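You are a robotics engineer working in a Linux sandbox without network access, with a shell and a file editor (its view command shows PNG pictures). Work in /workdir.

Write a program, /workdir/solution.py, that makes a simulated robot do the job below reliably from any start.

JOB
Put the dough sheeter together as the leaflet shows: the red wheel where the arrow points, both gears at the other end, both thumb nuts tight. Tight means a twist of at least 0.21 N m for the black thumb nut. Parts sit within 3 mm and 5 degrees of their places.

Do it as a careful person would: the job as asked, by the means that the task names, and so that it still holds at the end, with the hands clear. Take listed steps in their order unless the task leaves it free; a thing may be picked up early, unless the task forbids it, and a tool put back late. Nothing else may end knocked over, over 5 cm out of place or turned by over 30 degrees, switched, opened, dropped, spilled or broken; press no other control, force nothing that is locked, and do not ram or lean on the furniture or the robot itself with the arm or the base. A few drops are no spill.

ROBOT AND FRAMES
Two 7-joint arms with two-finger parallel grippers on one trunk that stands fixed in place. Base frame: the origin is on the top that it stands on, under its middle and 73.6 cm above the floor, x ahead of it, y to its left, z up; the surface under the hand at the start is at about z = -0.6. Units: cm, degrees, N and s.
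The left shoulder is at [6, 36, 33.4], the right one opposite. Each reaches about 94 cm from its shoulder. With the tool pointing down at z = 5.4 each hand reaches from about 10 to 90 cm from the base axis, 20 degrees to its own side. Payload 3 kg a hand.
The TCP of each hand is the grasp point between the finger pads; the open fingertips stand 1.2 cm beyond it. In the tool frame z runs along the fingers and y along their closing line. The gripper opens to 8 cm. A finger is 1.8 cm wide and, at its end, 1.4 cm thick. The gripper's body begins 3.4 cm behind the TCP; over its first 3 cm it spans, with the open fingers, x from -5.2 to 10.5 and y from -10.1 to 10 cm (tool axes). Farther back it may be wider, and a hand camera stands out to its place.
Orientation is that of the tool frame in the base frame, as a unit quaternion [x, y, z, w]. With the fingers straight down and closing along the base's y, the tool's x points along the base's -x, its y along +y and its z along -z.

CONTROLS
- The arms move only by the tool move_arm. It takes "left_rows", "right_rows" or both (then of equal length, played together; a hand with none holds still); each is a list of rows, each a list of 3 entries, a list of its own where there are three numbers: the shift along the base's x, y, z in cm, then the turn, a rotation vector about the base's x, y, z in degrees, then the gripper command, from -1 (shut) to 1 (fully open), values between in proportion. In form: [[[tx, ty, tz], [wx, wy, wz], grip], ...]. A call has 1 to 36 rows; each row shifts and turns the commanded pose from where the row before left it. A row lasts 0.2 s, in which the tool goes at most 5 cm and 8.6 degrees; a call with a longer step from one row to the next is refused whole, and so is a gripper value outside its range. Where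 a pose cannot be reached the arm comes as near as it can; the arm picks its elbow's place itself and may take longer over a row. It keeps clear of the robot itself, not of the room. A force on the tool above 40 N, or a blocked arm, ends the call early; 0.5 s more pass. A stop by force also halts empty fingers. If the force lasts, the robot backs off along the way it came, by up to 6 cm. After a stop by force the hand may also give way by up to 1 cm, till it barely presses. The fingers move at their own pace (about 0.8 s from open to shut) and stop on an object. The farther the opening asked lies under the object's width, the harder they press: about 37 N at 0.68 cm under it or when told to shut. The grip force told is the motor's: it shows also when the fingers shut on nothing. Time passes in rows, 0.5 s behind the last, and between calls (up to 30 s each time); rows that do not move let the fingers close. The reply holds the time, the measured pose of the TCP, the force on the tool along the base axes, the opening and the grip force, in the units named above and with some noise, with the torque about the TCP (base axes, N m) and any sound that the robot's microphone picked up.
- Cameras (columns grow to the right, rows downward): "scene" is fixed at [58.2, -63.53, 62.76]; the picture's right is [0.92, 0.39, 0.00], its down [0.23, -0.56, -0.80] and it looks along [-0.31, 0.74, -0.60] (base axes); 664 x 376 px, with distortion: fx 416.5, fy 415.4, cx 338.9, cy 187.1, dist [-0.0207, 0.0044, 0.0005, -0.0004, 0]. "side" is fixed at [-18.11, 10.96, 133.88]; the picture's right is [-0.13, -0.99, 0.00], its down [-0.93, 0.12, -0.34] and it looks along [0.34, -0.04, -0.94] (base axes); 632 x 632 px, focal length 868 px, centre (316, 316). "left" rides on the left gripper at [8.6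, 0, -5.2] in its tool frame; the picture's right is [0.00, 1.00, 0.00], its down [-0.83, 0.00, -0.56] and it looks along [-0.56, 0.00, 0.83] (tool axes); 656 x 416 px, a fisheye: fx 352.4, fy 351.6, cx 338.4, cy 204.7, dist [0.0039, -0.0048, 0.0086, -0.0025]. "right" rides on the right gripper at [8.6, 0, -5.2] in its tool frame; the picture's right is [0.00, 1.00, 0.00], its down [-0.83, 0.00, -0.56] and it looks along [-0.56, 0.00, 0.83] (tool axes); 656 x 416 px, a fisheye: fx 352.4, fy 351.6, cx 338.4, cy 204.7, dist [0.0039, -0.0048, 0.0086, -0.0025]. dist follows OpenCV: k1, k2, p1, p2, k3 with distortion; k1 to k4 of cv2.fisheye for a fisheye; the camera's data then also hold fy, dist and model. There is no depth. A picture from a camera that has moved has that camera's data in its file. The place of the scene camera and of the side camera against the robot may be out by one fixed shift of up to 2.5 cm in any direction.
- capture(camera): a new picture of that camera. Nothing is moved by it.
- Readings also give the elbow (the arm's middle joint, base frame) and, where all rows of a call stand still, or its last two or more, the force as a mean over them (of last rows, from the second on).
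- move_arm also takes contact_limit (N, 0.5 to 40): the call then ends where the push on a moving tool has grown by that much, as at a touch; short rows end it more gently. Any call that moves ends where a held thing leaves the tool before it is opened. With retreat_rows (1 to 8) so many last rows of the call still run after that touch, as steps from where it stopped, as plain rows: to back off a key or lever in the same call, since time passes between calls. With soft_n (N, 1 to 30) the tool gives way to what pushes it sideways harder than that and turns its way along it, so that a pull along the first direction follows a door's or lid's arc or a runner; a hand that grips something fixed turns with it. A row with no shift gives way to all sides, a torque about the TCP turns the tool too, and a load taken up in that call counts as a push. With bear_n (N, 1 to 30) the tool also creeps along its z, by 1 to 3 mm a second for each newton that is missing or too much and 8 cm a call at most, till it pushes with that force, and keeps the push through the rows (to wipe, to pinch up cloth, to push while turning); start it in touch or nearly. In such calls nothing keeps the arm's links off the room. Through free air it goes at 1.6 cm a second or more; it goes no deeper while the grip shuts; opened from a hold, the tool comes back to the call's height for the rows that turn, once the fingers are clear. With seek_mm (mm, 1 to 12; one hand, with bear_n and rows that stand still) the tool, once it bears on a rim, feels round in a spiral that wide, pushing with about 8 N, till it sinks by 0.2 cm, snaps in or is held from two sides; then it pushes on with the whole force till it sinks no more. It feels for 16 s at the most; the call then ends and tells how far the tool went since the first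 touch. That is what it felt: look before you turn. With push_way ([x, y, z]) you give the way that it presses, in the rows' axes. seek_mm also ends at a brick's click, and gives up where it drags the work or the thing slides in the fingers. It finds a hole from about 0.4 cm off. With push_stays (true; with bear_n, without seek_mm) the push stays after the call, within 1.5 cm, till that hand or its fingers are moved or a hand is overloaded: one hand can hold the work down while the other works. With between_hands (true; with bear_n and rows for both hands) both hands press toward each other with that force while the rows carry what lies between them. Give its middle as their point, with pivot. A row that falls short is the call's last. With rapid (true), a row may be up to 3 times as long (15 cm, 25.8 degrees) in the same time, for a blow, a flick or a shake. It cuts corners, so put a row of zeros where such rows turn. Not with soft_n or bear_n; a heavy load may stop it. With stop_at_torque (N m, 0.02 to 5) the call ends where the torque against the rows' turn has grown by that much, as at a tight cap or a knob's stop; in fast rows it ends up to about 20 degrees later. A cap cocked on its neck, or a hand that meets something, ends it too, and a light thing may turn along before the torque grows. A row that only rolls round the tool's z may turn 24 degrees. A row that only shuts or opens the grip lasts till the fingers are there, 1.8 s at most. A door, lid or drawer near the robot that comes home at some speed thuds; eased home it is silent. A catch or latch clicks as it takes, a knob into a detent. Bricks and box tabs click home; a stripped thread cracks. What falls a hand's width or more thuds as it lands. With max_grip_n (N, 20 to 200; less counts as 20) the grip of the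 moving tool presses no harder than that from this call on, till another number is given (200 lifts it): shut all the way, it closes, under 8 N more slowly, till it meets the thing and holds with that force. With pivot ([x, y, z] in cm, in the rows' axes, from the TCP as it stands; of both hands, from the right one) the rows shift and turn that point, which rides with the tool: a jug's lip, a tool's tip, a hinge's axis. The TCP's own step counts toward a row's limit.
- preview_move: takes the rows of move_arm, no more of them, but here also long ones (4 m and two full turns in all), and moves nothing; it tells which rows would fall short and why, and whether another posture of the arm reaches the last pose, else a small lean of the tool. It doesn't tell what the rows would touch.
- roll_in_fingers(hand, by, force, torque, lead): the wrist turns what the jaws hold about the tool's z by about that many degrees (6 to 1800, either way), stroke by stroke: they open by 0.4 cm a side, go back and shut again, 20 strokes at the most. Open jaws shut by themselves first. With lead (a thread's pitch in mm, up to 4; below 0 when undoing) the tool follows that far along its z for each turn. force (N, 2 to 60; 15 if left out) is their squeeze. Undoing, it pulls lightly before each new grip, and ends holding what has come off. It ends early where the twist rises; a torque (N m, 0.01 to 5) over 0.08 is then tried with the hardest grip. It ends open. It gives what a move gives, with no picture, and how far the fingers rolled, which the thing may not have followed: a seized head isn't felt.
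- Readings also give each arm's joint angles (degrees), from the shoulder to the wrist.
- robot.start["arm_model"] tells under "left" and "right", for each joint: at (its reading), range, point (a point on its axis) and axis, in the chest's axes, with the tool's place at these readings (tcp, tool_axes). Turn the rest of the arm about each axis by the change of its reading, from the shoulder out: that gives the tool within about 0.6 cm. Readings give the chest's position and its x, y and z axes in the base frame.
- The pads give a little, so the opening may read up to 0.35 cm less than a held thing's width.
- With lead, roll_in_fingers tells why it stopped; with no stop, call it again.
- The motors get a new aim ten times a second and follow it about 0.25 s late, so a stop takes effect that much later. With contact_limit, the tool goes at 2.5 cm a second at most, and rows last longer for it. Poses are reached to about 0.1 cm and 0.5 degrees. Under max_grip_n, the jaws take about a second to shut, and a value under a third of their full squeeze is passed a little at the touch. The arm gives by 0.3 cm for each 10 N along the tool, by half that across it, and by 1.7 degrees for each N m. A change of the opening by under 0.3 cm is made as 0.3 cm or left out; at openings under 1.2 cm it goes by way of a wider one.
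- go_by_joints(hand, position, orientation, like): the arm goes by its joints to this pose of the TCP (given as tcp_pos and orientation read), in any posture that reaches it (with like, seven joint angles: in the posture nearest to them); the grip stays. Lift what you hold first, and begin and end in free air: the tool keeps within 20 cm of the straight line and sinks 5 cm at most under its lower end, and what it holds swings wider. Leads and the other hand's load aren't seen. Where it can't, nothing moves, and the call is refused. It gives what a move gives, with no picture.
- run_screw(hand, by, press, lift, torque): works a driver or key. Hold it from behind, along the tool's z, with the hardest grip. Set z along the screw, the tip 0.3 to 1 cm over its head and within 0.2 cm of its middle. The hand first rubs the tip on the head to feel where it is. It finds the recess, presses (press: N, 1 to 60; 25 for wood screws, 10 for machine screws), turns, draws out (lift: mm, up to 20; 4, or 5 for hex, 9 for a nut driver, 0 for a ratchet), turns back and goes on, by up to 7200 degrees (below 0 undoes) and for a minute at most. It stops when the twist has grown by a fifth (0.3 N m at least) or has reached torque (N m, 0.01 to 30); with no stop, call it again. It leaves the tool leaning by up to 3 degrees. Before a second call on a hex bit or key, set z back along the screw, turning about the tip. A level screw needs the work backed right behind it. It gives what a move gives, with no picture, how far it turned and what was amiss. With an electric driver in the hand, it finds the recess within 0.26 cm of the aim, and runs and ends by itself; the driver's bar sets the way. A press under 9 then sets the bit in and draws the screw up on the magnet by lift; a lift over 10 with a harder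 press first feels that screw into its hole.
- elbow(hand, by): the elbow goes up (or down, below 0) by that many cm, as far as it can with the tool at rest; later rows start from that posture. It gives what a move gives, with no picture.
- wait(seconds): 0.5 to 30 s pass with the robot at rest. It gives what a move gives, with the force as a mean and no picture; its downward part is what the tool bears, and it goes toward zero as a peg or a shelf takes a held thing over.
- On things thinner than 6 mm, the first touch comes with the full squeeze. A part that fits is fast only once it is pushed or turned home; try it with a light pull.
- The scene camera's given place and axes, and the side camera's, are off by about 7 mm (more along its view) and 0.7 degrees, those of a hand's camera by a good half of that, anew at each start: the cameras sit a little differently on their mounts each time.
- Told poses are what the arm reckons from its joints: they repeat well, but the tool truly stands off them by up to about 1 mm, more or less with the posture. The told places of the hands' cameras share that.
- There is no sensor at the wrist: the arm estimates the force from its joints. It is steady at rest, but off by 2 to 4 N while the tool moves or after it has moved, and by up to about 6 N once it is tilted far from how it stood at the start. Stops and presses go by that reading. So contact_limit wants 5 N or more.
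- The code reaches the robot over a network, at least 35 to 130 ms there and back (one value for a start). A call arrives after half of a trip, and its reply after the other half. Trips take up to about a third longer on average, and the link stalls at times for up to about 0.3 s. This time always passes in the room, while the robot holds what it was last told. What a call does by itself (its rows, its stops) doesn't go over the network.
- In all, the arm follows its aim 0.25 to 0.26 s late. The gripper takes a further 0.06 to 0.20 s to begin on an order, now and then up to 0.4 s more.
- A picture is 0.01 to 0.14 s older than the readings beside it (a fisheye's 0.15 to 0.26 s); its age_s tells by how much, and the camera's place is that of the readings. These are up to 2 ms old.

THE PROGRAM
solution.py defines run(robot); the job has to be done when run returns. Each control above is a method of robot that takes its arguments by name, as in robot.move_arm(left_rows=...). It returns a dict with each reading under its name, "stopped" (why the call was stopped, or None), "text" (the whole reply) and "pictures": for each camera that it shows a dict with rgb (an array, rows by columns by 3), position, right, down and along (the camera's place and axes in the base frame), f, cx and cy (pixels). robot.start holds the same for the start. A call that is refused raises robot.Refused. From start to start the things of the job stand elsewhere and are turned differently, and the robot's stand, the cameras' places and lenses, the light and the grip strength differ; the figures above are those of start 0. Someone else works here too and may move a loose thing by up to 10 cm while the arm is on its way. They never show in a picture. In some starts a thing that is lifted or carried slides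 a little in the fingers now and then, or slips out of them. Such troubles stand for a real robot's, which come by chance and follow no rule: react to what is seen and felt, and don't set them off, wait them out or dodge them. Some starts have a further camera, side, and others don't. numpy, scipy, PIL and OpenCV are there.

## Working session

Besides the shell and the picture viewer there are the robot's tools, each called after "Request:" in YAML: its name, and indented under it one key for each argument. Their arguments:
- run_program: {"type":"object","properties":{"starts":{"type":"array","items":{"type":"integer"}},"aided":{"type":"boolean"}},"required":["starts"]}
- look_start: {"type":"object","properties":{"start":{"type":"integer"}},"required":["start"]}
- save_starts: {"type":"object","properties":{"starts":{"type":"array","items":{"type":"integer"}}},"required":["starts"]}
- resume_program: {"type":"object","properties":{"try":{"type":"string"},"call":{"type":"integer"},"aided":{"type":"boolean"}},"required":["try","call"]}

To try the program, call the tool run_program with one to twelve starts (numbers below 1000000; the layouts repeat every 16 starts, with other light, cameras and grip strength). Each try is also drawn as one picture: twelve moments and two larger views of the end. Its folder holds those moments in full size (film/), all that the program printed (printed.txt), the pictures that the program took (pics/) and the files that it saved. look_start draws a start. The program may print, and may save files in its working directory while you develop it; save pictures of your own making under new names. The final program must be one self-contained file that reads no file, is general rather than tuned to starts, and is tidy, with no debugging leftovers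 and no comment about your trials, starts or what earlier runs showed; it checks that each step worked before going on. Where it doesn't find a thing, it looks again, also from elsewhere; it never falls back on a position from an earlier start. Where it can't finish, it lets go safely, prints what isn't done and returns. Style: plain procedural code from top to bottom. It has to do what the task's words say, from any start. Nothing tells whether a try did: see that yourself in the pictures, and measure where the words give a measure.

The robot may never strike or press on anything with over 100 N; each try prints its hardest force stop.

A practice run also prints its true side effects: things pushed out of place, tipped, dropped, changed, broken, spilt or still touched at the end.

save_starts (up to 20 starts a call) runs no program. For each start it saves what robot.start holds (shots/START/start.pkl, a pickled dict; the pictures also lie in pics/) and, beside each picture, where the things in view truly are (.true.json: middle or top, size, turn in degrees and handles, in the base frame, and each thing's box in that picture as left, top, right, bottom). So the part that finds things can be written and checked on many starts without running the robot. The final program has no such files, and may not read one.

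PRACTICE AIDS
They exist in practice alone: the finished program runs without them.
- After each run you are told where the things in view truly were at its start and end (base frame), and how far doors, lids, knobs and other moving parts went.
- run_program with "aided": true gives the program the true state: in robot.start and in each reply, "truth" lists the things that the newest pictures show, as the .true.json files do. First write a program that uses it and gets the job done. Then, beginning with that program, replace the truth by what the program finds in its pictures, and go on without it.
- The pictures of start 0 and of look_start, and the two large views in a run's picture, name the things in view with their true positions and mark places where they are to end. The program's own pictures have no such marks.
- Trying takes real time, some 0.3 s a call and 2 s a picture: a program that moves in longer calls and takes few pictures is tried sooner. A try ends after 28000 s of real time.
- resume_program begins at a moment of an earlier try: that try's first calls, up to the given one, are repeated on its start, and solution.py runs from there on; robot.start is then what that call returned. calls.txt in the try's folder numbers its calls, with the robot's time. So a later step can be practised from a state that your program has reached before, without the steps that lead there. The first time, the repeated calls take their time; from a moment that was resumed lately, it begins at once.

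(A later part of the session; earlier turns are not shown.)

View /workdir/v/b.png

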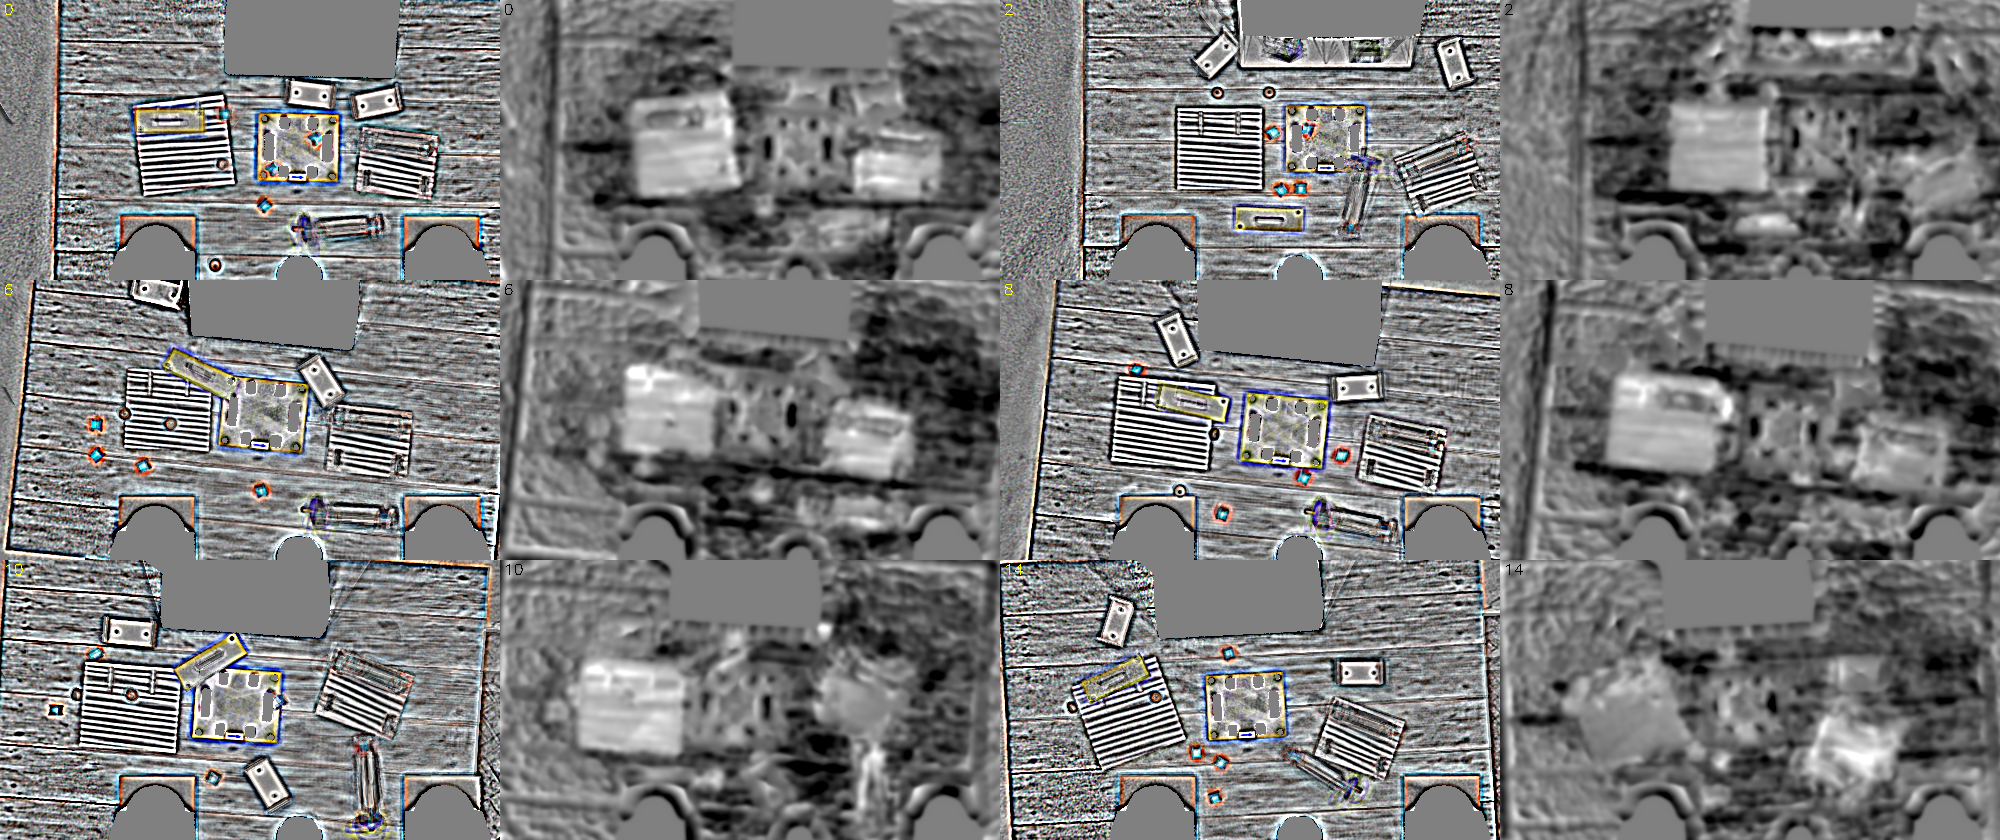

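```bash
cd /workdir; ls; ls src runs 2>/dev/null; wc -l src/*; cat src/a_head.py src/b_models.py
```

```text
__pycache__
build.sh
cal0.pkl
dbg.py
dev.py
fake.py
frames.pkl
lib0.py
mont.py
off.py
pics
pk.py
rooms.pkl
runs
shots
solution.py
src
start0
t1.py
t2.py
t3.py
t4.py
t5.py
t6.py
t7.py
t8.py
t9.py
t_survey.py
test_go.py
tr.py
v
runs:
002_start0
003_start0
004_start0
006_start0
007_start0
007_start1
007_start10
007_start11
007_start2
007_start3
007_start4
007_start5
007_start6
007_start7
007_start8
007_start9
008_start12
008_start13
008_start14
008_start15

src:
a_head.py
b_models.py
c_edges.py
d_arm.py
e_motion.py
f_find.py
g_room.py
   73 src/a_head.py
  102 src/b_models.py
  216 src/c_edges.py
   97 src/d_arm.py
  287 src/e_motion.py
  215 src/f_find.py
   69 src/g_room.py
 1059 total
"""Assembles the dough sheeter with two arms and their hand cameras.

Lengths are cm, angles degrees unless named otherwise. A pose is a 4 x 4 matrix.
"""
import cv2
import numpy as np
from scipy.spatial import cKDTree
from scipy.spatial.distance import cdist
from scipy.spatial.transform import Rotation

HANDS = ('left', 'right')
OTHER = {'left': 'right', 'right': 'left'}
X, Y, Z = np.eye(3)


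# ---------------------------------------------------------------- poses

def turn(axis, degrees):
    """Rotation matrix about an axis."""
    axis = np.asarray(axis, float)
    return cv2.Rodrigues(axis / np.linalg.norm(axis) * np.radians(degrees))[0]


def pose(place=(0, 0, 0), axes=None):
    matrix = np.eye(4)
    matrix[:3, 3] = place
    if axes is not None:
        matrix[:3, :3] = axes
    return matrix


def nudge(six):
    """Pose from a shift and a rotation vector in degrees."""
    return pose(six[:3], cv2.Rodrigues(np.radians(six[3:6]))[0])


def inverse(matrix):
    return pose(-matrix[:3, :3].T @ matrix[:3, 3], matrix[:3, :3].T)


def apply(matrix, points):
    return np.asarray(points, float) @ matrix[:3, :3].T + matrix[:3, 3]


def shifted(matrix, by):
    return pose(matrix[:3, 3] + by, matrix[:3, :3])


def rotation_vector(axes):
    return np.degrees(Rotation.from_matrix(axes).as_rotvec())


def angle_between(first, second):
    cosine = (np.trace(first[:3, :3].T @ second[:3, :3]) - 1) / 2
    return np.degrees(np.arccos(np.clip(cosine, -1, 1)))


def distance(first, second):
    return np.linalg.norm(first[:3, 3] - second[:3, 3])


def unit(vector):
    return vector / np.maximum(np.linalg.norm(vector, axis=-1, keepdims=True), 1e-9)


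def heading(vector):
    return np.degrees(np.arctan2(vector[1], vector[0]))


def wrapped(degrees):
    return (degrees + 180) % 360 - 180


# ---------------------------------------------------------------- shapes
# A solid is a row: kind, middle, half sizes, taper. The sheeter's parts are given at a nominal
# size; the one scale that they share is measured on the frame.

BOX, ROD_X, ROD_Z, HOLE = range(4)
SIGNS = (-1, 1)


def box(middle, half, taper=0.0):
    return [BOX, *middle, *half, taper]


def rod_x(start, end, radius, z=0.0):
    return [ROD_X, (start + end) / 2, 0, z, (end - start) / 2, radius, radius, 0]


def rod_z(x, y, foot, top, radius, kind=ROD_Z):
    return [kind, x, y, (foot + top) / 2, radius, radius, (top - foot) / 2, 0]


def pillar(x, y, foot, top, half_x, half_y, taper=0.0):
    return box((x, y, (foot + top) / 2), (half_x, half_y, (top - foot) / 2), taper)


def model(solids, spacing):
    return {'solids': np.array(solids, float), 'spacing': spacing}


# The frame's x runs along the rollers towards the wheel, z = 0 is the table.
UPRIGHT_X, STUD_Y, PIN_X, PIN_Y = 7.27, 2.07, 3.53, 6.05
BASE_TOP, SLOT_FLOOR, PIN_POST_TOP, PIN_TOP, UPRIGHT_TOP, STUD_TOP = 0.78, 4.42, 6.7, 7.42, 13.02, 15.1
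BRIDGE_THICKNESS = 0.78
CORNERS = [(a, b) for a in SIGNS for b in SIGNS]
ROLLER = [rod_x(-6.0, 6.0, 2.02), rod_x(-6.24, 6.24, 1.35), rod_x(-9.55, -8.68, 2.15)]
MODELS = {
    'frame': model(
        [pillar(0, 0, 0, BASE_TOP, 10.0, 8.5)]
        + [pillar(a * UPRIGHT_X, 0, BASE_TOP, SLOT_FLOOR, 0.79, 1.06) for a in SIGNS]
        + [rod_z(a * UPRIGHT_X, a * STUD_Y, UPRIGHT_TOP, STUD_TOP, 0.39) for a in SIGNS]
        + [pillar(a * UPRIGHT_X, b * 2.085, BASE_TOP, 12.7, 0.79, 1.025) for a, b in CORNERS]
        + [pillar(a * UPRIGHT_X, b * 2.085, 12.7, UPRIGHT_TOP, 0.79, 1.025, 0.18) for a, b in CORNERS]
        + [pillar(a * PIN_X, b * PIN_Y, BASE_TOP, PIN_POST_TOP, 0.84, 1.15) for a, b in CORNERS]
        + [rod_z(a * PIN_X, b * PIN_Y, PIN_POST_TOP, PIN_TOP, 0.3) for a, b in CORNERS]
        + [rod_z(a * 8.55, b * 7.07, BASE_TOP, 0.92, 0.51) for a, b in CORNERS], 0.5),
    'wheel roller': model(ROLLER + [rod_x(-8.68, 8.67, 1.0), rod_x(8.67, 9.9, 3.42)], 0.3),
    'plain roller': model(ROLLER + [rod_x(-8.68, 8.06, 1.0)], 0.3),
    'block': model([box((0, 0, 0), (0.89, 0.98, 1.07))]
                   + [box((a * 1.005, 0, 0), (0.115, 1.39, 0.64)) for a in SIGNS], 0.15),
    'bridge': model([pillar(0, 0, 0, BRIDGE_THICKNESS, 8.52, 2.94), pillar(0, 0, BRIDGE_THICKNESS, 2.68, 3.36, 0.69)]
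                    + [rod_z(a * UPRIGHT_X, a * STUD_Y, 0, BRIDGE_THICKNESS, 0.45, HOLE) for a in SIGNS], 0.3),
    'nut': model([rod_z(0, 0, -0.35, 0.72, 1.43), rod_z(0, 0, -0.75, -0.35, 0.9),
                  rod_z(0, 0, -0.75, 0.72, 0.39, HOLE)], 0.15),
    'plate': model([pillar(0, 0, 0, 0.58, 5.16, 2.83)] + [pillar(a * 5.405, 0, 0, 2.33, 0.245, 2.83) for a in SIGNS]
                   + [rod_z(a * PIN_X, 0, 0, 0.58, 0.42, HOLE) for a in SIGNS], 0.25),
}
SHEET = model([box((0, 0, -0.1), (20.45, 15.3, 0.1))], 1.0)
LEAFLET = model([box((0, 0, -7), (20.9, 15.6, 7))], 0.8)
LEAFLET_LEAN = 57.5
CRANK = np.array([rod_x(9.9, 12.3, 0.56, -2.64)])

# The hand in the tool's axes, and the robot's fixed parts in the base frame.
CAMERA_AXES = turn(Y, -34.23) @ turn(Z, 90)
NOMINAL_MOUNT = pose((8.55, 0, -5.1), CAMERA_AXES)
HAND_BODY = [
    (pose(), np.array([pillar(0, 0, -5.2, -3.4, 1.9, 10.05), pillar(0, 0, -7.4, -5.2, 2.55, 10.2),
                       pillar(0, 0, -10.8, -7.4, 3.15, 10.4), pillar(0, 0, -14.6, -10.8, 2.4, 10.2),
                       pillar(-4.1, 0, -8.6, -4.45, 1.1, 1.65), rod_z(0, 0, -19, -10.7, 4.5)])),
    (pose((9.1, 0, -6.45), CAMERA_AXES), np.array([box((0, 0, 0), (1.25, 1.25, 1.3))])),
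    (pose((5.7, 0, -8.4), turn(Y, -29)), np.array([box((0, 0, 0), (3.6, 0.5, 0.55))]))]
ROBOT_FIXED = [
    (pose(), np.array([rod_z(0, 0, -1, 6, 5.1), pillar(-2.3, 0, 6, 11.5, 10.1, 2.8)]
                      + [pillar(3, a * 36, -1, 0, 13, 10) for a in SIGNS]
                      + [pillar(-1.5, a * 36, 0, 9, 8.2, 9.4) for a in SIGNS]
                      + [rod_z(6, a * 36, 0, 14, 7.3) for a in SIGNS])),
    (pose((0.3, 0, 11), turn(Y, -11.5)), np.array([rod_z(0, 0, 0, 75, 2.0), pillar(1, 0, 70, 90, 8, 8)]))]


def finger_solids(opening):
    return np.array([pillar(0, a * (opening / 2 + (inner + outer) / 2), back, tip, half, (outer - inner) / 2)
                     for a in SIGNS for back, tip, inner, outer, half in (
                         (-0.2, 1.2, 0, 1.42, 0.9), (-1.4, -0.2, 0, 1.95, 0.95), (-3.4, -1.4, 0.2, 2.6, 1.05))])


def scaled(solids, scale):
    return solids * np.r_[1, np.full(7, scale)]


def surface_points(solids, spacing):
    """Points all over the solids' faces."""
    found = []
    for solid in solids[solids[:, 0] != HOLE]:
        lines = [np.linspace(-1, 1, int(np.ceil(2 * half / spacing)) + 1) for half in solid[4:7]]
        spots = np.stack(np.meshgrid(*lines, indexing='ij'), -1).reshape(-1, 3)
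        spots = spots[np.abs(spots).max(1) == 1]
        if solid[0] != BOX:
            across = [1, 2] if solid[0] == ROD_X else [0, 1]
            spots[:, across] = unit(spots[:, across]) * np.abs(spots[:, across]).max(1, keepdims=True)
        found.append(solid_points(solid[None], np.zeros(len(spots), int), spots))
    points = np.concatenate(found)
    return points[inside_distance(solids, points) > -0.02]
```

```bash
cd /workdir; cat src/c_edges.py src/d_arm.py
```

```text
# ---------------------------------------------------------------- cameras and edge fitting

def project(lens, points):
    """Pixels of points given in the axes of a fisheye camera."""
    radius = np.maximum(np.hypot(points[..., 0], points[..., 1]), 1e-9)
    angle = np.arctan2(radius, points[..., 2])
    square = angle * angle
    k = lens['dist']
    spread = angle * (1 + square * (k[0] + square * (k[1] + square * (k[2] + square * k[3])))) / radius
    return points[..., :2] * spread[..., None] * lens['f'] + lens['centre']


def pixel_rays(lens, pixels):
    """Unit rays, in the camera's axes, through pixels."""
    flat = (np.asarray(pixels, float) - lens['centre']) / lens['f']
    spread = np.maximum(np.linalg.norm(flat, axis=-1), 1e-9)
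    angle, k = spread, lens['dist']
    for _ in range(4):
        square = angle * angle
        angle = spread / (1 + square * (k[0] + square * (k[1] + square * (k[2] + square * k[3]))))
    return np.concatenate([flat * (np.sin(angle) / spread)[..., None], np.cos(angle)[..., None]], -1)


def inside_distance(solids, points):
    """Signed distance from each point to the nearest of the solids."""
    solids = solids[solids[:, 0] != HOLE]
    offset = np.abs(points[:, None, :] - solids[:, 1:4])
    over = offset - solids[:, 4:7]
    for kind, (first, second) in ((ROD_X, (1, 2)), (ROD_Z, (0, 1))):
        rods = solids[:, 0] == kind
        if rods.any():
            radial = np.hypot(offset[:, rods, first], offset[:, rods, second])
            over[:, rods, first] = radial - solids[rods, 4 + first]
            over[:, rods, second] = -1e3
    outside = np.sqrt((np.maximum(over, 0) ** 2).sum(-1))
    return (outside + np.minimum(over.max(-1), 0)).min(1)


def hidden(solids, eye, points, shrink=0.04):
    """Which points the solids hide from an eye, all in the solids' own axes."""
    solids = solids[solids[:, 0] != HOLE]
    start = eye - solids[:, 1:4]
    way = (points - eye)[:, None, :] + 1e-9
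    half = solids[:, 4:7] - shrink
    half[:, :2] -= solids[:, 7:8]
    first, second = (-half - start) / way, (half - start) / way
    enter, leave = np.minimum(first, second).max(-1), np.maximum(first, second).min(-1)
    for kind, across in ((ROD_X, [1, 2]), (ROD_Z, [0, 1])):
        rods = solids[:, 0] == kind
        if rods.any():
            origin, direction = start[rods][:, across], way[:, :, across]
            a = (direction ** 2).sum(-1)
            b = (direction * origin).sum(-1)
            root = b * b - a * ((origin ** 2).sum(-1) - half[rods, across[0]] ** 2)
            reach = np.sqrt(np.maximum(root, 0))
            enter[:, rods] = np.maximum(enter[:, rods], (-b - reach) / a)
            leave[:, rods] = np.where(root > 0, np.minimum(leave[:, rods], (-b + reach) / a), -1)
    return ((enter < leave) & (enter < 1) & (leave > 0)).any(1)


def solid_points(solids, owner, spots):
    """Points given as shares of their solids' half sizes."""
    half = solids[owner, 4:7].copy()
    half[:, :2] -= solids[owner, 7:8] * (spots[:, 2:3] + 1) / 2
    return solids[owner, 1:4] + half * spots


def crease_spots(solids, spacing):
    """Samples of the sharp edges: owning solid, spot, and a second spot further along the edge."""
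    rows = []
    for index, solid in enumerate(solids):
        if solid[0] == BOX:
            for axis in range(3):
                count = max(2, int(round(2 * solid[4 + axis] / spacing)))
                for first in (-1, 1):
                    for second in (-1, 1):
                        for share in (np.arange(count) + 0.5) / count * 2 - 1:
                            spot = np.roll([share, first, second], axis)
                            rows.append([index, *spot, *(spot + 0.01 * np.eye(3)[axis])])
        else:
            axis = 0 if solid[0] == ROD_X else 2
            count = max(12, int(2 * np.pi * solid[5] / spacing))
            for end in (-1, 1):
                for angle in np.arange(count) * 2 * np.pi / count:
                    rows.append([index, *np.roll([end, np.cos(angle), np.sin(angle)], axis),
                                 *np.roll([end, np.cos(angle + 0.01), np.sin(angle + 0.01)], axis)])
    rows = np.array(rows)
    owner, spots, ahead = rows[:, 0].astype(int), rows[:, 1:4], rows[:, 4:7]
    points = solid_points(solids, owner, spots)
    along = unit(solid_points(solids, owner, ahead) - points)
    side = unit(np.cross(along, np.where(np.abs(along[:, 2:3]) > 0.9, X, Z) + 1e-6))
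    side = np.where((solids[owner, :1] == ROD_X), X, side)
    other = np.cross(along, side)
    filled = sum(inside_distance(solids, points + 0.03 * (a * side + b * other)) < 0
                 for a in (-1, 1) for b in (-1, 1))
    sharp = (filled % 2 == 1) | (solids[owner, 0] == HOLE) | (solids[owner, 7] > 0)
    return owner[sharp], spots[sharp], ahead[sharp]


def outline_spots(model, eye):
    """The sharp edges plus the flanks of the round solids as an eye sees them."""
    solids = model['solids']
    if 'creases' not in model:
        model['creases'] = crease_spots(solids, model['spacing'])
    owner, spots, ahead = ([part] for part in model['creases'])
    for index in np.flatnonzero((solids[:, 0] == ROD_X) | (solids[:, 0] == ROD_Z)):
        axis = 0 if solids[index, 0] == ROD_X else 2
        _, a, b = np.roll(eye - solids[index, 1:4], -axis)
        count = int(round(2 * solids[index, 4 + axis] / model['spacing']))
        if count == 0 or np.hypot(a, b) <= solids[index, 5]:
            continue
        shares = (np.arange(count) + 0.5) / count * 2 - 1
        for sign in (-1, 1):
            angle = np.arctan2(b, a) + sign * np.arccos(solids[index, 5] / np.hypot(a, b))
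            flank = np.roll(np.c_[shares, np.tile([np.cos(angle), np.sin(angle)], (count, 1))], axis, 1)
            owner.append(np.full(count, index))
            spots.append(flank)
            ahead.append(flank + 0.01 * np.eye(3)[axis])
    return np.concatenate(owner), np.concatenate(spots), np.concatenate(ahead)


def visible_edges(view, model, seen, scale, screens):
    """Edge samples that show in a view; seen and the screens' poses are in the camera's axes."""
    solids = model['solids']
    eye = inverse(seen)[:3, 3] / scale
    owner, spots, ahead = outline_spots(model, eye)
    points = solid_points(solids, owner, spots)
    in_camera = apply(seen, points * scale)
    pixels = project(view['lens'], in_camera)
    step = project(view['lens'], apply(seen, solid_points(solids, owner, ahead) * scale)) - pixels
    height, width = view['image'].shape[:2]
    good = (in_camera[:, 2] > 1) & (pixels > 5).all(1) & (pixels < [width - 6, height - 6]).all(1)
    good[good] = ~hidden(solids, eye, points[good] + 0.03 * unit(eye - points[good]))
    good &= (solids[owner, 0] != HOLE) | (spots[:, 2] * (eye[2] - solids[owner, 3]) > 0)
    for screen, screen_seen, screen_scale in screens:
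        back = inverse(screen_seen)
        good[good] = ~hidden(screen, back[:3, 3] / screen_scale, apply(back, in_camera[good]) / screen_scale)
    along = unit(step[good])
    return {'points': points[good], 'pixels': pixels[good], 'normal': np.c_[-along[:, 1], along[:, 0]],
            'owner': owner[good], 'spots': spots[good]}


def sample(image, pixels):
    pixels = pixels.astype(np.float32)
    return cv2.remap(image, pixels[..., 0], pixels[..., 1], cv2.INTER_LINEAR, borderMode=cv2.BORDER_REPLICATE)


def edge_candidates(view, edges, reach):
    """For each sample the offsets along its normal of the strongest colour steps, with their strengths."""
    steps = np.arange(-reach - 1.5, reach + 1.6, 0.5)
    normal = edges['normal']
    along = np.c_[normal[:, 1], -normal[:, 0]]
    line = edges['pixels'][:, None] + steps[None, :, None] * normal[:, None]
    profile = sum(sample(view['image'], line + side * along[:, None]) for side in (-1.3, 0, 1.3)) / 3
    slope = np.linalg.norm(profile[:, 4:] - profile[:, :-4], axis=-1)
    before, here, after = slope[:, :-2], slope[:, 1:-1], slope[:, 2:]
    peaks = np.where((here >= before) & (here > after), here, 0)
    offsets = steps[3:-3] + 0.25 * (before - after) / np.minimum(before - 2 * here + after, -1e-6)
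    best = np.argsort(-peaks, 1)[:, :4]
    rows = np.arange(len(peaks))[:, None]
    strength = np.clip((peaks[rows, best] - view['grain']) / (peaks[rows, best] + 2 * view['grain']), 0, 1)
    return np.where(strength > 0, offsets[rows, best], 1e3), strength


def fit_edges(sights, place, start, spread, reaches=(8, 5, 3, 2)):
    """Fits models to the edges in pictures.

    sights: (view, model, screens) each. place(values) gives for each sight the model's pose in the
    camera's axes and its scale. start and spread are the prior of the values.
    Returns the values, the share of edges that were found, and the values' covariance.
    """
    start, spread = np.asarray(start, float), np.asarray(spread, float)
    values, share, normal_matrix = start.copy(), 0.0, np.diag(spread ** -2.0)

    def offsets_of(found, at):
        placed = place(at)
        return np.concatenate([
            ((project(sights[index][0]['lens'], apply(placed[index][0], edges['points'] * placed[index][1]))
              - edges['pixels']) * edges['normal']).sum(1) for index, edges in found])

    for reach in reaches:
        found = [(index, visible_edges(view, model, seen, scale, screens))
                 for index, ((view, model, screens), (seen, scale)) in enumerate(zip(sights, place(values)))]
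        found = [(index, edges) for index, edges in found if len(edges['points'])]
        if not found:
            return values, 0.0, np.linalg.inv(normal_matrix)
        candidates = [edge_candidates(sights[index][0], edges, reach) for index, edges in found]
        offsets, strength = (np.concatenate(part) for part in zip(*candidates))
        slope = np.array([offsets_of(found, values + step) / 1e-3 for step in np.eye(len(values)) * 1e-3]).T
        change = np.zeros(len(values))
        for width in np.geomspace(reach * 0.6, max(0.6, reach * 0.2), 6):
            miss = offsets - (slope @ change)[:, None]
            pull = strength * np.exp(-0.5 * (miss / width) ** 2)
            pull = pull / (pull.sum(1, keepdims=True) + 0.15) * strength / max(width, 1.0) ** 2
            weight = pull.sum(1)
            normal_matrix = slope.T @ (slope * weight[:, None]) + np.diag(spread ** -2.0)
            change += np.linalg.solve(normal_matrix,
                                      slope.T @ (pull * miss).sum(1) + (start - values - change) / spread ** 2)
        miss = offsets - (slope @ change)[:, None]
        share = float(np.mean((np.sqrt(strength) * np.exp(-0.5 * (miss / 0.8) ** 2)).max(1)))
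        values = values + change
    return values, share, np.linalg.inv(normal_matrix)


def make_view(picture, hand, mount, opening):
    """A hand camera's picture made ready for fitting; tool is the hand's pose when it was taken."""
    told = pose(picture['position'], np.c_[picture['right'], picture['down'], picture['along']])
    told[:3, :3] = Rotation.from_matrix(told[:3, :3]).as_matrix()
    image = cv2.GaussianBlur(np.log(picture['rgb'].astype(np.float32) + 30), (0, 0), 0.6)
    steps = np.linalg.norm(image[:, 2:] - image[:, :-2], axis=-1)
    lens = {'f': np.array([picture['f'], picture['fy']]), 'dist': np.asarray(picture['dist']),
            'centre': np.array([picture['cx'], picture['cy']])}
    return {'hand': hand, 'rgb': picture['rgb'], 'image': image, 'lens': lens, 'opening': opening,
            'tool': told @ inverse(mount), 'grain': max(0.012, 1.3 * float(np.median(steps)))}


# ---------------------------------------------------------------- arm kinematics

def make_arm(start, hand):
    """Joint axes and a cover of spheres (link, middle, radius) from the robot's own description."""
    told = start['arm_model'][hand]
    chest = np.array(start['chest position'], float)
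    point, axis = np.array(told['point']) + chest, unit(np.array(told['axis']))
    tool = pose(told['tcp'] + chest, Rotation.from_matrix(np.array(told['tool_axes']).T).as_matrix())
    shoulder, upper, elbow, wrist = point[1], point[2], point[3], point[4]
    fore = axis[4] * np.sign((wrist - elbow) @ axis[4])
    spheres = [(0, shoulder - Z * drop, 6.2) for drop in (7, 13, 19)]
    spheres += [(1, shoulder + (upper - shoulder) * share, 6.2) for share in (0.25, 0.45, 0.65, 0.85)]
    spheres += [(3, wrist - fore * back, 6.0) for back in (38, 32, 26, 20)]
    spheres += [(4, wrist, 5.8)]
    for a in SIGNS:
        spheres += [(0, shoulder + a * 6.5 * axis[1], 6.5), (2, elbow + a * 5.5 * axis[3], 6.2),
                    (4, wrist + a * 7.5 * axis[5], 5.0)]
        spheres += [(4, wrist - fore * back + a * aside * axis[5], 4.0) for back, aside in ((7, 8.5), (14, 6.5))]
    spheres += [(5, apply(tool, (0, 0, -back)), 5.2) for back in (18, 24)]
    link, middle, radius = (np.array(column) for column in zip(*spheres))
    cross = np.array([np.cross(np.eye(3), way) for way in axis])
    return {'at': np.array(told['at']), 'range': np.array(told['range']), 'point': point, 'axis': axis,
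            'cross': cross, 'tool': tool, 'link': link, 'middle': middle, 'radius': radius}


def link_motions(arm, joints):
    """For rows of joint angles, how each link is turned and shifted from the described posture."""
    angle = np.radians(joints - arm['at'])[:, :, None, None]
    single = np.eye(3) + np.sin(angle) * arm['cross'] + (1 - np.cos(angle)) * (arm['cross'] @ arm['cross'])
    offset = arm['point'] - (single @ arm['point'][:, :, None])[..., 0]
    turns, shifts = [single[:, 0]], [offset[:, 0]]
    for joint in range(1, 7):
        shifts.append(shifts[-1] + (turns[-1] @ offset[:, joint, :, None])[..., 0])
        turns.append(turns[-1] @ single[:, joint])
    return np.stack(turns, 1), np.stack(shifts, 1)


def tool_poses(arm, turns, shifts):
    poses = np.tile(np.eye(4), (len(turns), 1, 1))
    poses[:, :3, :3], poses[:, :3, 3] = turns[:, 6], shifts[:, 6]
    return poses @ arm['tool']


def sphere_middles(arm, turns, shifts):
    return (turns[:, arm['link']] @ arm['middle'][:, :, None])[..., 0] + shifts[:, arm['link']]


def solve_joints(arm, joints, targets, rounds, frozen=None):
    """Damped least squares towards the target poses; gives the joints and whether each got there."""
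    joints = np.array(joints, float)
    for index in range(rounds + 1):
        turns, shifts = link_motions(arm, joints)
        poses = tool_poses(arm, turns, shifts)
        swing = Rotation.from_matrix(targets[..., :3, :3] @ poses[:, :3, :3].transpose(0, 2, 1)).as_rotvec()
        error = np.c_[targets[..., :3, 3] - poses[:, :3, 3], 25 * swing]
        size = np.linalg.norm(error, axis=1)
        if index == rounds or size.max() < 0.01:
            return joints, size < 0.08
        axes = (turns @ arm['axis'][:, :, None])[..., 0]
        points = (turns @ arm['point'][:, :, None])[..., 0] + shifts
        slope = np.concatenate([np.cross(axes, poses[:, None, :3, 3] - points), 25 * axes], 2)
        if frozen is not None:
            slope[:, frozen] = 0
        error *= np.minimum(1, 12 / np.maximum(size, 1e-9))[:, None]
        damping = (0.2 + np.minimum(size, 10))[:, None, None] * np.eye(6)
        step = slope @ np.linalg.solve(slope.transpose(0, 2, 1) @ slope + damping, error[:, :, None])
        joints = np.clip(joints + np.degrees(step[..., 0]), *arm['range'].T)


def postures(arm, targets):
    """Postures with differently swung elbows that put the tool at the targets, with each one's target."""
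    inward = np.sign(arm['axis'][0][2])
    seeds, which = [], []
    for index, target in enumerate(targets):
        bearing = inward * heading(target[:3, 3] - arm['point'][0])
        roll = wrapped(bearing - inward * heading(-target[:3, 0]) + 45) - 45
        for swing in (0, -20, 20, -40, 40, -60, 60, -80, 80, -100, 100):
            for wrap in [0] if abs(roll + 45) < 110 else [0, -360 * np.sign(roll + 45)]:
                seeds.append([bearing - swing, -10, swing, 135, 0, 50, np.clip(roll + wrap, -200, 110)])
                which.append(index)
    joints, reached = solve_joints(arm, seeds, np.array(targets)[which], 28, frozen=2)
    return joints[reached], np.array(which)[reached]


def limit_room(arm, joints):
    return np.minimum(joints - arm['range'][:, 0], arm['range'][:, 1] - joints).min(-1)


def between(first, second, step=3.0, step_angle=8.0):
    """Poses along the straight way from one pose to another, without the first."""
    swing = rotation_vector(second[:3, :3] @ first[:3, :3].T)
    count = int(max(1, np.ceil(distance(first, second) / step), np.ceil(np.linalg.norm(swing) / step_angle)))
    return [pose(first[:3, 3] + share * (second[:3, 3] - first[:3, 3]),
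                 nudge(np.r_[0, 0, 0, swing * share])[:3, :3] @ first[:3, :3])
            for share in np.arange(1, count + 1) / count]
```

```bash
cd /workdir; cat src/e_motion.py
```

```text
# ---------------------------------------------------------------- clearances

WAY_MARGIN = 2.0
JOINT_WEIGHTS = np.array([1, 1, 1, 1, 0.6, 0.6, 0.3])
PARKED = np.array([0, -25, 0, 110, 0, 80, 0.0])


def make_thing(kind, at, scale, shape=None):
    return {'kind': kind, 'model': shape or MODELS[kind], 'pose': at, 'scale': scale, 'placed': False}


def model_points(shape):
    if 'points' not in shape:
        shape['points'] = surface_points(shape['solids'], shape['spacing'] * 1.2)
    return shape['points']


def thing_points(thing, at=None):
    return apply(thing['pose'] if at is None else at, model_points(thing['model']) * thing['scale'])


def thinned(points, spacing):
    return points[np.unique(np.round(points / spacing), axis=0, return_index=True)[1]]


def group_points(group, spacing):
    return thinned(np.concatenate([apply(at, surface_points(solids, spacing)) for at, solids in group]), spacing / 2)


def tool_now(job, hand):
    reply = job['reply']
    return pose(reply[hand + '_tcp_pos'], Rotation.from_quat(reply[hand + '_orientation']).as_matrix())


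def joints_now(job, hand):
    return np.array(job['reply'][hand + '_joint angles'], float)


def opening_now(job, hand):
    return job['reply'][hand + '_gripper_width']


def held_by(job, hand):
    return job['held'] if job['held'] and job['held']['hand'] == hand else None


def hand_cover(job, hand):
    """Coarse points on a hand and on what it holds, in the tool's axes."""
    points = [job['hand points'], surface_points(finger_solids(opening_now(job, hand)), 2.5)]
    held = held_by(job, hand)
    if held:
        points.append(thinned(thing_points(held['thing'], held['seat']), 1.2))
    return np.concatenate(points)


def lying_things(job, without=()):
    gone = [*without, job['held']['thing']] if job['held'] else without
    return [thing for thing in job['things'] if not any(thing is other for other in gone)]


def surroundings(job, hand, without=()):
    """Points on all that an arm has to keep clear of."""
    other = OTHER[hand]
    arm = job['arms'][other]
    middles = sphere_middles(arm, *link_motions(arm, joints_now(job, other)[None]))[0]
    ball = unit(surface_points(np.array([box((0, 0, 0), (1, 1, 1))]), 0.7))
    points = np.concatenate([job['robot points'], apply(tool_now(job, other), hand_cover(job, other)),
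                             (middles[:, None] + arm['radius'][:, None, None] * ball).reshape(-1, 3)]
                            + [thing_points(thing) for thing in lying_things(job, without)])
    return {'points': points, 'tree': cKDTree(points, balanced_tree=False), 'cover': hand_cover(job, hand)}


def wall_room(job, points):
    """How far points are from the table and the walls."""
    return (job['bounds'][:, 3] - points @ job['bounds'][:, :3].T).min(-1)


def arm_room(job, hand, joints, scene, with_hand=True):
    """For rows of joint angles, the least gap to the surroundings and to the arm's own foot."""
    arm = job['arms'][hand]
    turns, shifts = link_motions(arm, joints)
    middles, radii, link = sphere_middles(arm, turns, shifts), arm['radius'], arm['link']
    gaps = np.minimum(scene['tree'].query(middles[:, link > 0], distance_upper_bound=14)[0],
                      wall_room(job, middles[:, link > 0])) - radii[link > 0]
    tools = tool_poses(arm, turns, shifts)
    cover = scene['cover'] @ tools[:, :3, :3].transpose(0, 2, 1) + tools[:, None, :3, 3]
    room = np.minimum(gaps.min(1), 6)
    for row in range(len(joints)):
        wrist = cdist(middles[row, link >= 4], middles[row, link <= 1]) - radii[link >= 4, None] - radii[link <= 1]
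        own = cdist(cover[row], middles[row, link <= 3]) - radii[link <= 3]
        room[row] = min(room[row], wrist.min() + 1, own.min())
    if with_hand:
        gaps = np.minimum(scene['tree'].query(cover, distance_upper_bound=7)[0] - 0.6, wall_room(job, cover))
        room = np.minimum(room, gaps.min(1))
    return room


def hand_room(points, opening, cap=1.5):
    """The least gap between a hand and points in its tool's axes."""
    points = points[(np.abs(points - (2.7, 0, -9)) < np.array([8.3, 10.4, 10.3]) + cap).all(1)]
    room = cap
    for at, solids in HAND_BODY + [(pose(), finger_solids(opening))]:
        local = apply(inverse(at), points)
        low, high = (solids[:, 1:4] - solids[:, 4:7]).min(0), (solids[:, 1:4] + solids[:, 4:7]).max(0)
        local = local[((local > low - room) & (local < high + room)).all(1)]
        if len(local):
            room = min(room, inside_distance(solids, local).min())
        if room < 0:
            break
    return room


# ---------------------------------------------------------------- moving

def take_reply(job, hand, reply, aim):
    """Keeps a move's readings and the pose that the arm now aims at; tells whether it went through."""
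    job['reply'] = reply
    now = tool_now(job, hand)
    through = not reply['stopped'] and distance(now, aim) < 0.7 and angle_between(now, aim) < 3
    job['aim'][hand] = aim if through else now
    return through


def rows_to(job, hand, targets, step=4.0):
    rows, last = [], job['aim'][hand]
    for target in targets:
        for stage in between(last, target, step):
            swing = rotation_vector(stage[:3, :3] @ last[:3, :3].T)
            rows.append([(stage[:3, 3] - last[:3, 3]).tolist(), swing.tolist(), job['grip'][hand]])
            last = stage
    return rows


def glide(job, hand, *targets, step=4.0, **options):
    """Moves the tool in straight lines; tells whether it got there."""
    rows = rows_to(job, hand, targets, step)
    for first in range(0, len(rows), 36):
        part, aim = rows[first:first + 36], job['aim'][hand]
        for shift, swing, _ in part:
            aim = pose(aim[:3, 3] + shift, nudge(np.r_[shift, swing])[:3, :3] @ aim[:3, :3])
        if not take_reply(job, hand, job['robot'].move_arm(**{hand + '_rows': part}, **options), aim):
            return False
    return True


def set_opening(job, hand, opening, **options):
    job['grip'][hand] = float(np.clip(opening / 4 - 1, -1, 1))
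    glide(job, hand, job['aim'][hand], **options)


def follow(arm, joints, targets):
    """The postures that an arm takes along a straight way of its tool, or None."""
    way = []
    for target in targets:
        joints, reached = solve_joints(arm, [joints], target, 8)
        joints = joints[0]
        if not reached[0] or limit_room(arm, joints) < 1:
            return None
        way.append(joints)
    return np.array(way)


def tool_at(arm, joints):
    return tool_poses(arm, *link_motions(arm, np.array([joints], float)))[0]


def raised(arm, joints, height):
    """A posture with the tool higher up and drawn in from the room's edges."""
    at = tool_at(arm, joints)
    target = shifted(at, Z * max(3, height - at[2, 3]) + np.clip([35, 0, 0] - at[:3, 3], -4, 4) * (1, 1, 0))
    return solve_joints(arm, [joints], target, 12)[0][0]


def way_is_clear(job, hand, stations, scene):
    """Checks a way that runs straight in the joints from station to station."""
    way = np.concatenate([np.linspace(first, second, 2 + int((np.abs(second - first) * JOINT_WEIGHTS).max() / 2))
                          for first, second in zip(stations, stations[1:])])
    gone = np.r_[0, np.cumsum((np.abs(np.diff(way, axis=0)) * JOINT_WEIGHTS).max(1))]
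    first, last = arm_room(job, hand, way[[0, -1]], scene)
    need = np.minimum(WAY_MARGIN, np.minimum(first + 0.08 * gone, last + 0.08 * (gone[-1] - gone))) - 0.2
    return all((arm_room(job, hand, way[part::4], scene) >= need[part::4]).all() for part in range(min(4, len(way))))


def routes(job, hand, goal):
    """Ways to a posture, the plain ones first."""
    arm, start = job['arms'][hand], joints_now(job, hand)
    yield [start, goal]
    for height in (24, 36, 46):
        up, over = raised(arm, start, height), raised(arm, goal, height)
        yield [start, up, goal]
        yield [start, over, goal]
        yield [start, up, over, goal]
    up, over = raised(arm, start, 32), raised(arm, goal, 32)
    for spread in np.linspace(0, 40, 40):
        middle = np.r_[20, -20, 0, 120, 0, 60, (start[6] + goal[6]) / 2] + job['chance'].normal(0, 1, 7) * spread
        yield [start, up, np.clip(middle, *(arm['range'] + (5, -5)).T), over, goal]


def travel(job, hand, goal, scene):
    """Takes an arm through free air to a posture; tells whether it got there."""
    arm = job['arms'][hand]
    for stations in routes(job, hand, goal):
        if not way_is_clear(job, hand, stations, scene):
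            continue
        for first, second in zip(stations, stations[1:]):
            hops = 1 + int((np.abs(second - first) * JOINT_WEIGHTS).max() / 60)
            for joints in np.linspace(first, second, hops + 1)[1:]:
                target = tool_at(arm, joints)
                try:
                    reply = job['robot'].go_by_joints(
                        hand=hand, position=target[:3, 3].tolist(), like=joints.tolist(),
                        orientation=Rotation.from_matrix(target[:3, :3]).as_quat().tolist())
                except job['robot'].Refused as refusal:
                    debug('refused', hand, joints, refusal)
                    return False
                if not take_reply(job, hand, reply, target):
                    debug('travel stopped', hand, reply['stopped'], joints, joints_now(job, hand))
                    return False
                if np.abs(joints_now(job, hand) - joints).max() > 15:
                    debug('posture differs', joints, joints_now(job, hand))
        return True
    debug('no route', hand, joints_now(job, hand), goal)
    return False


def park(job, hand):
    if np.abs(joints_now(job, hand) - PARKED).max() < 12:
        return True
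    return any(travel(job, hand, PARKED, surroundings(job, hand)) for _ in range(2))


def take_turn(job, hand):
    """Only one arm works at a time; the other waits high above its own side."""
    if not park(job, OTHER[hand]):
        raise RuntimeError('the ' + OTHER[hand] + ' arm finds no way out')


def posture_cost(arm, joints, near):
    return ((np.abs(joints - near) * JOINT_WEIGHTS).sum(-1) * 0.3 + np.abs(joints[..., [2, 4]]).sum(-1) * 0.3
            + np.maximum(0, 15 - limit_room(arm, joints)) * 4)


def clear_postures(job, hand, targets, scene, margin, with_hand=True, count=3):
    """The handiest postures with room that put the tool at one of the targets, with the target's index."""
    arm = job['arms'][hand]
    joints, which = postures(arm, targets)
    cost = posture_cost(arm, joints, joints_now(job, hand))
    order = np.argsort(np.where(limit_room(arm, joints) > 3, cost, np.inf))[:np.sum(limit_room(arm, joints) > 3)]
    found = []
    for first in range(0, len(order), 12):
        part = order[first:first + 12]
        room = arm_room(job, hand, joints[part], scene, with_hand)
        found += [(cost[row] + 12 * max(0, 4 - gap), row) for row, gap in zip(part, room) if gap > margin]
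        if len(found) >= count:
            break
    return [(joints[row], which[row]) for _, row in sorted(found)[:count]]


# ---------------------------------------------------------------- looking

def take_view(job, hand):
    picture = job['robot'].capture(camera=hand)['pictures'][hand]
    view = make_view(picture, hand, job['told mounts'][hand], opening_now(job, hand))
    keep_view(job, view, picture)
    return view


def camera_of(job, view):
    return view['tool'] @ job['mounts'][view['hand']]


def look_from(job, hand, eye, target, scene, rolls=range(0, 360, 30)):
    """Takes a picture of a target from a place, if the arm can get its camera there."""
    along = unit(np.asarray(target, float) - eye)
    right = unit(np.cross(X + 0.01 * Y, along))
    straight = pose(eye, np.c_[right, np.cross(along, right), along])
    targets = np.array([straight @ pose(axes=turn(Z, roll)) @ inverse(job['mounts'][hand]) for roll in rolls])
    covers = scene['cover'][::3] @ targets[:, :3, :3].transpose(0, 2, 1) + targets[:, None, :3, 3]
    room = np.minimum(scene['tree'].query(covers, distance_upper_bound=4)[0], wall_room(job, covers)).min(1)
    targets = targets[(room > WAY_MARGIN) & (targets[:, 2, 2] < -0.35)]
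    if len(targets):
        for joints, _ in clear_postures(job, hand, targets, scene, WAY_MARGIN, count=2):
            if travel(job, hand, joints, scene):
                return take_view(job, hand)
    return None
```

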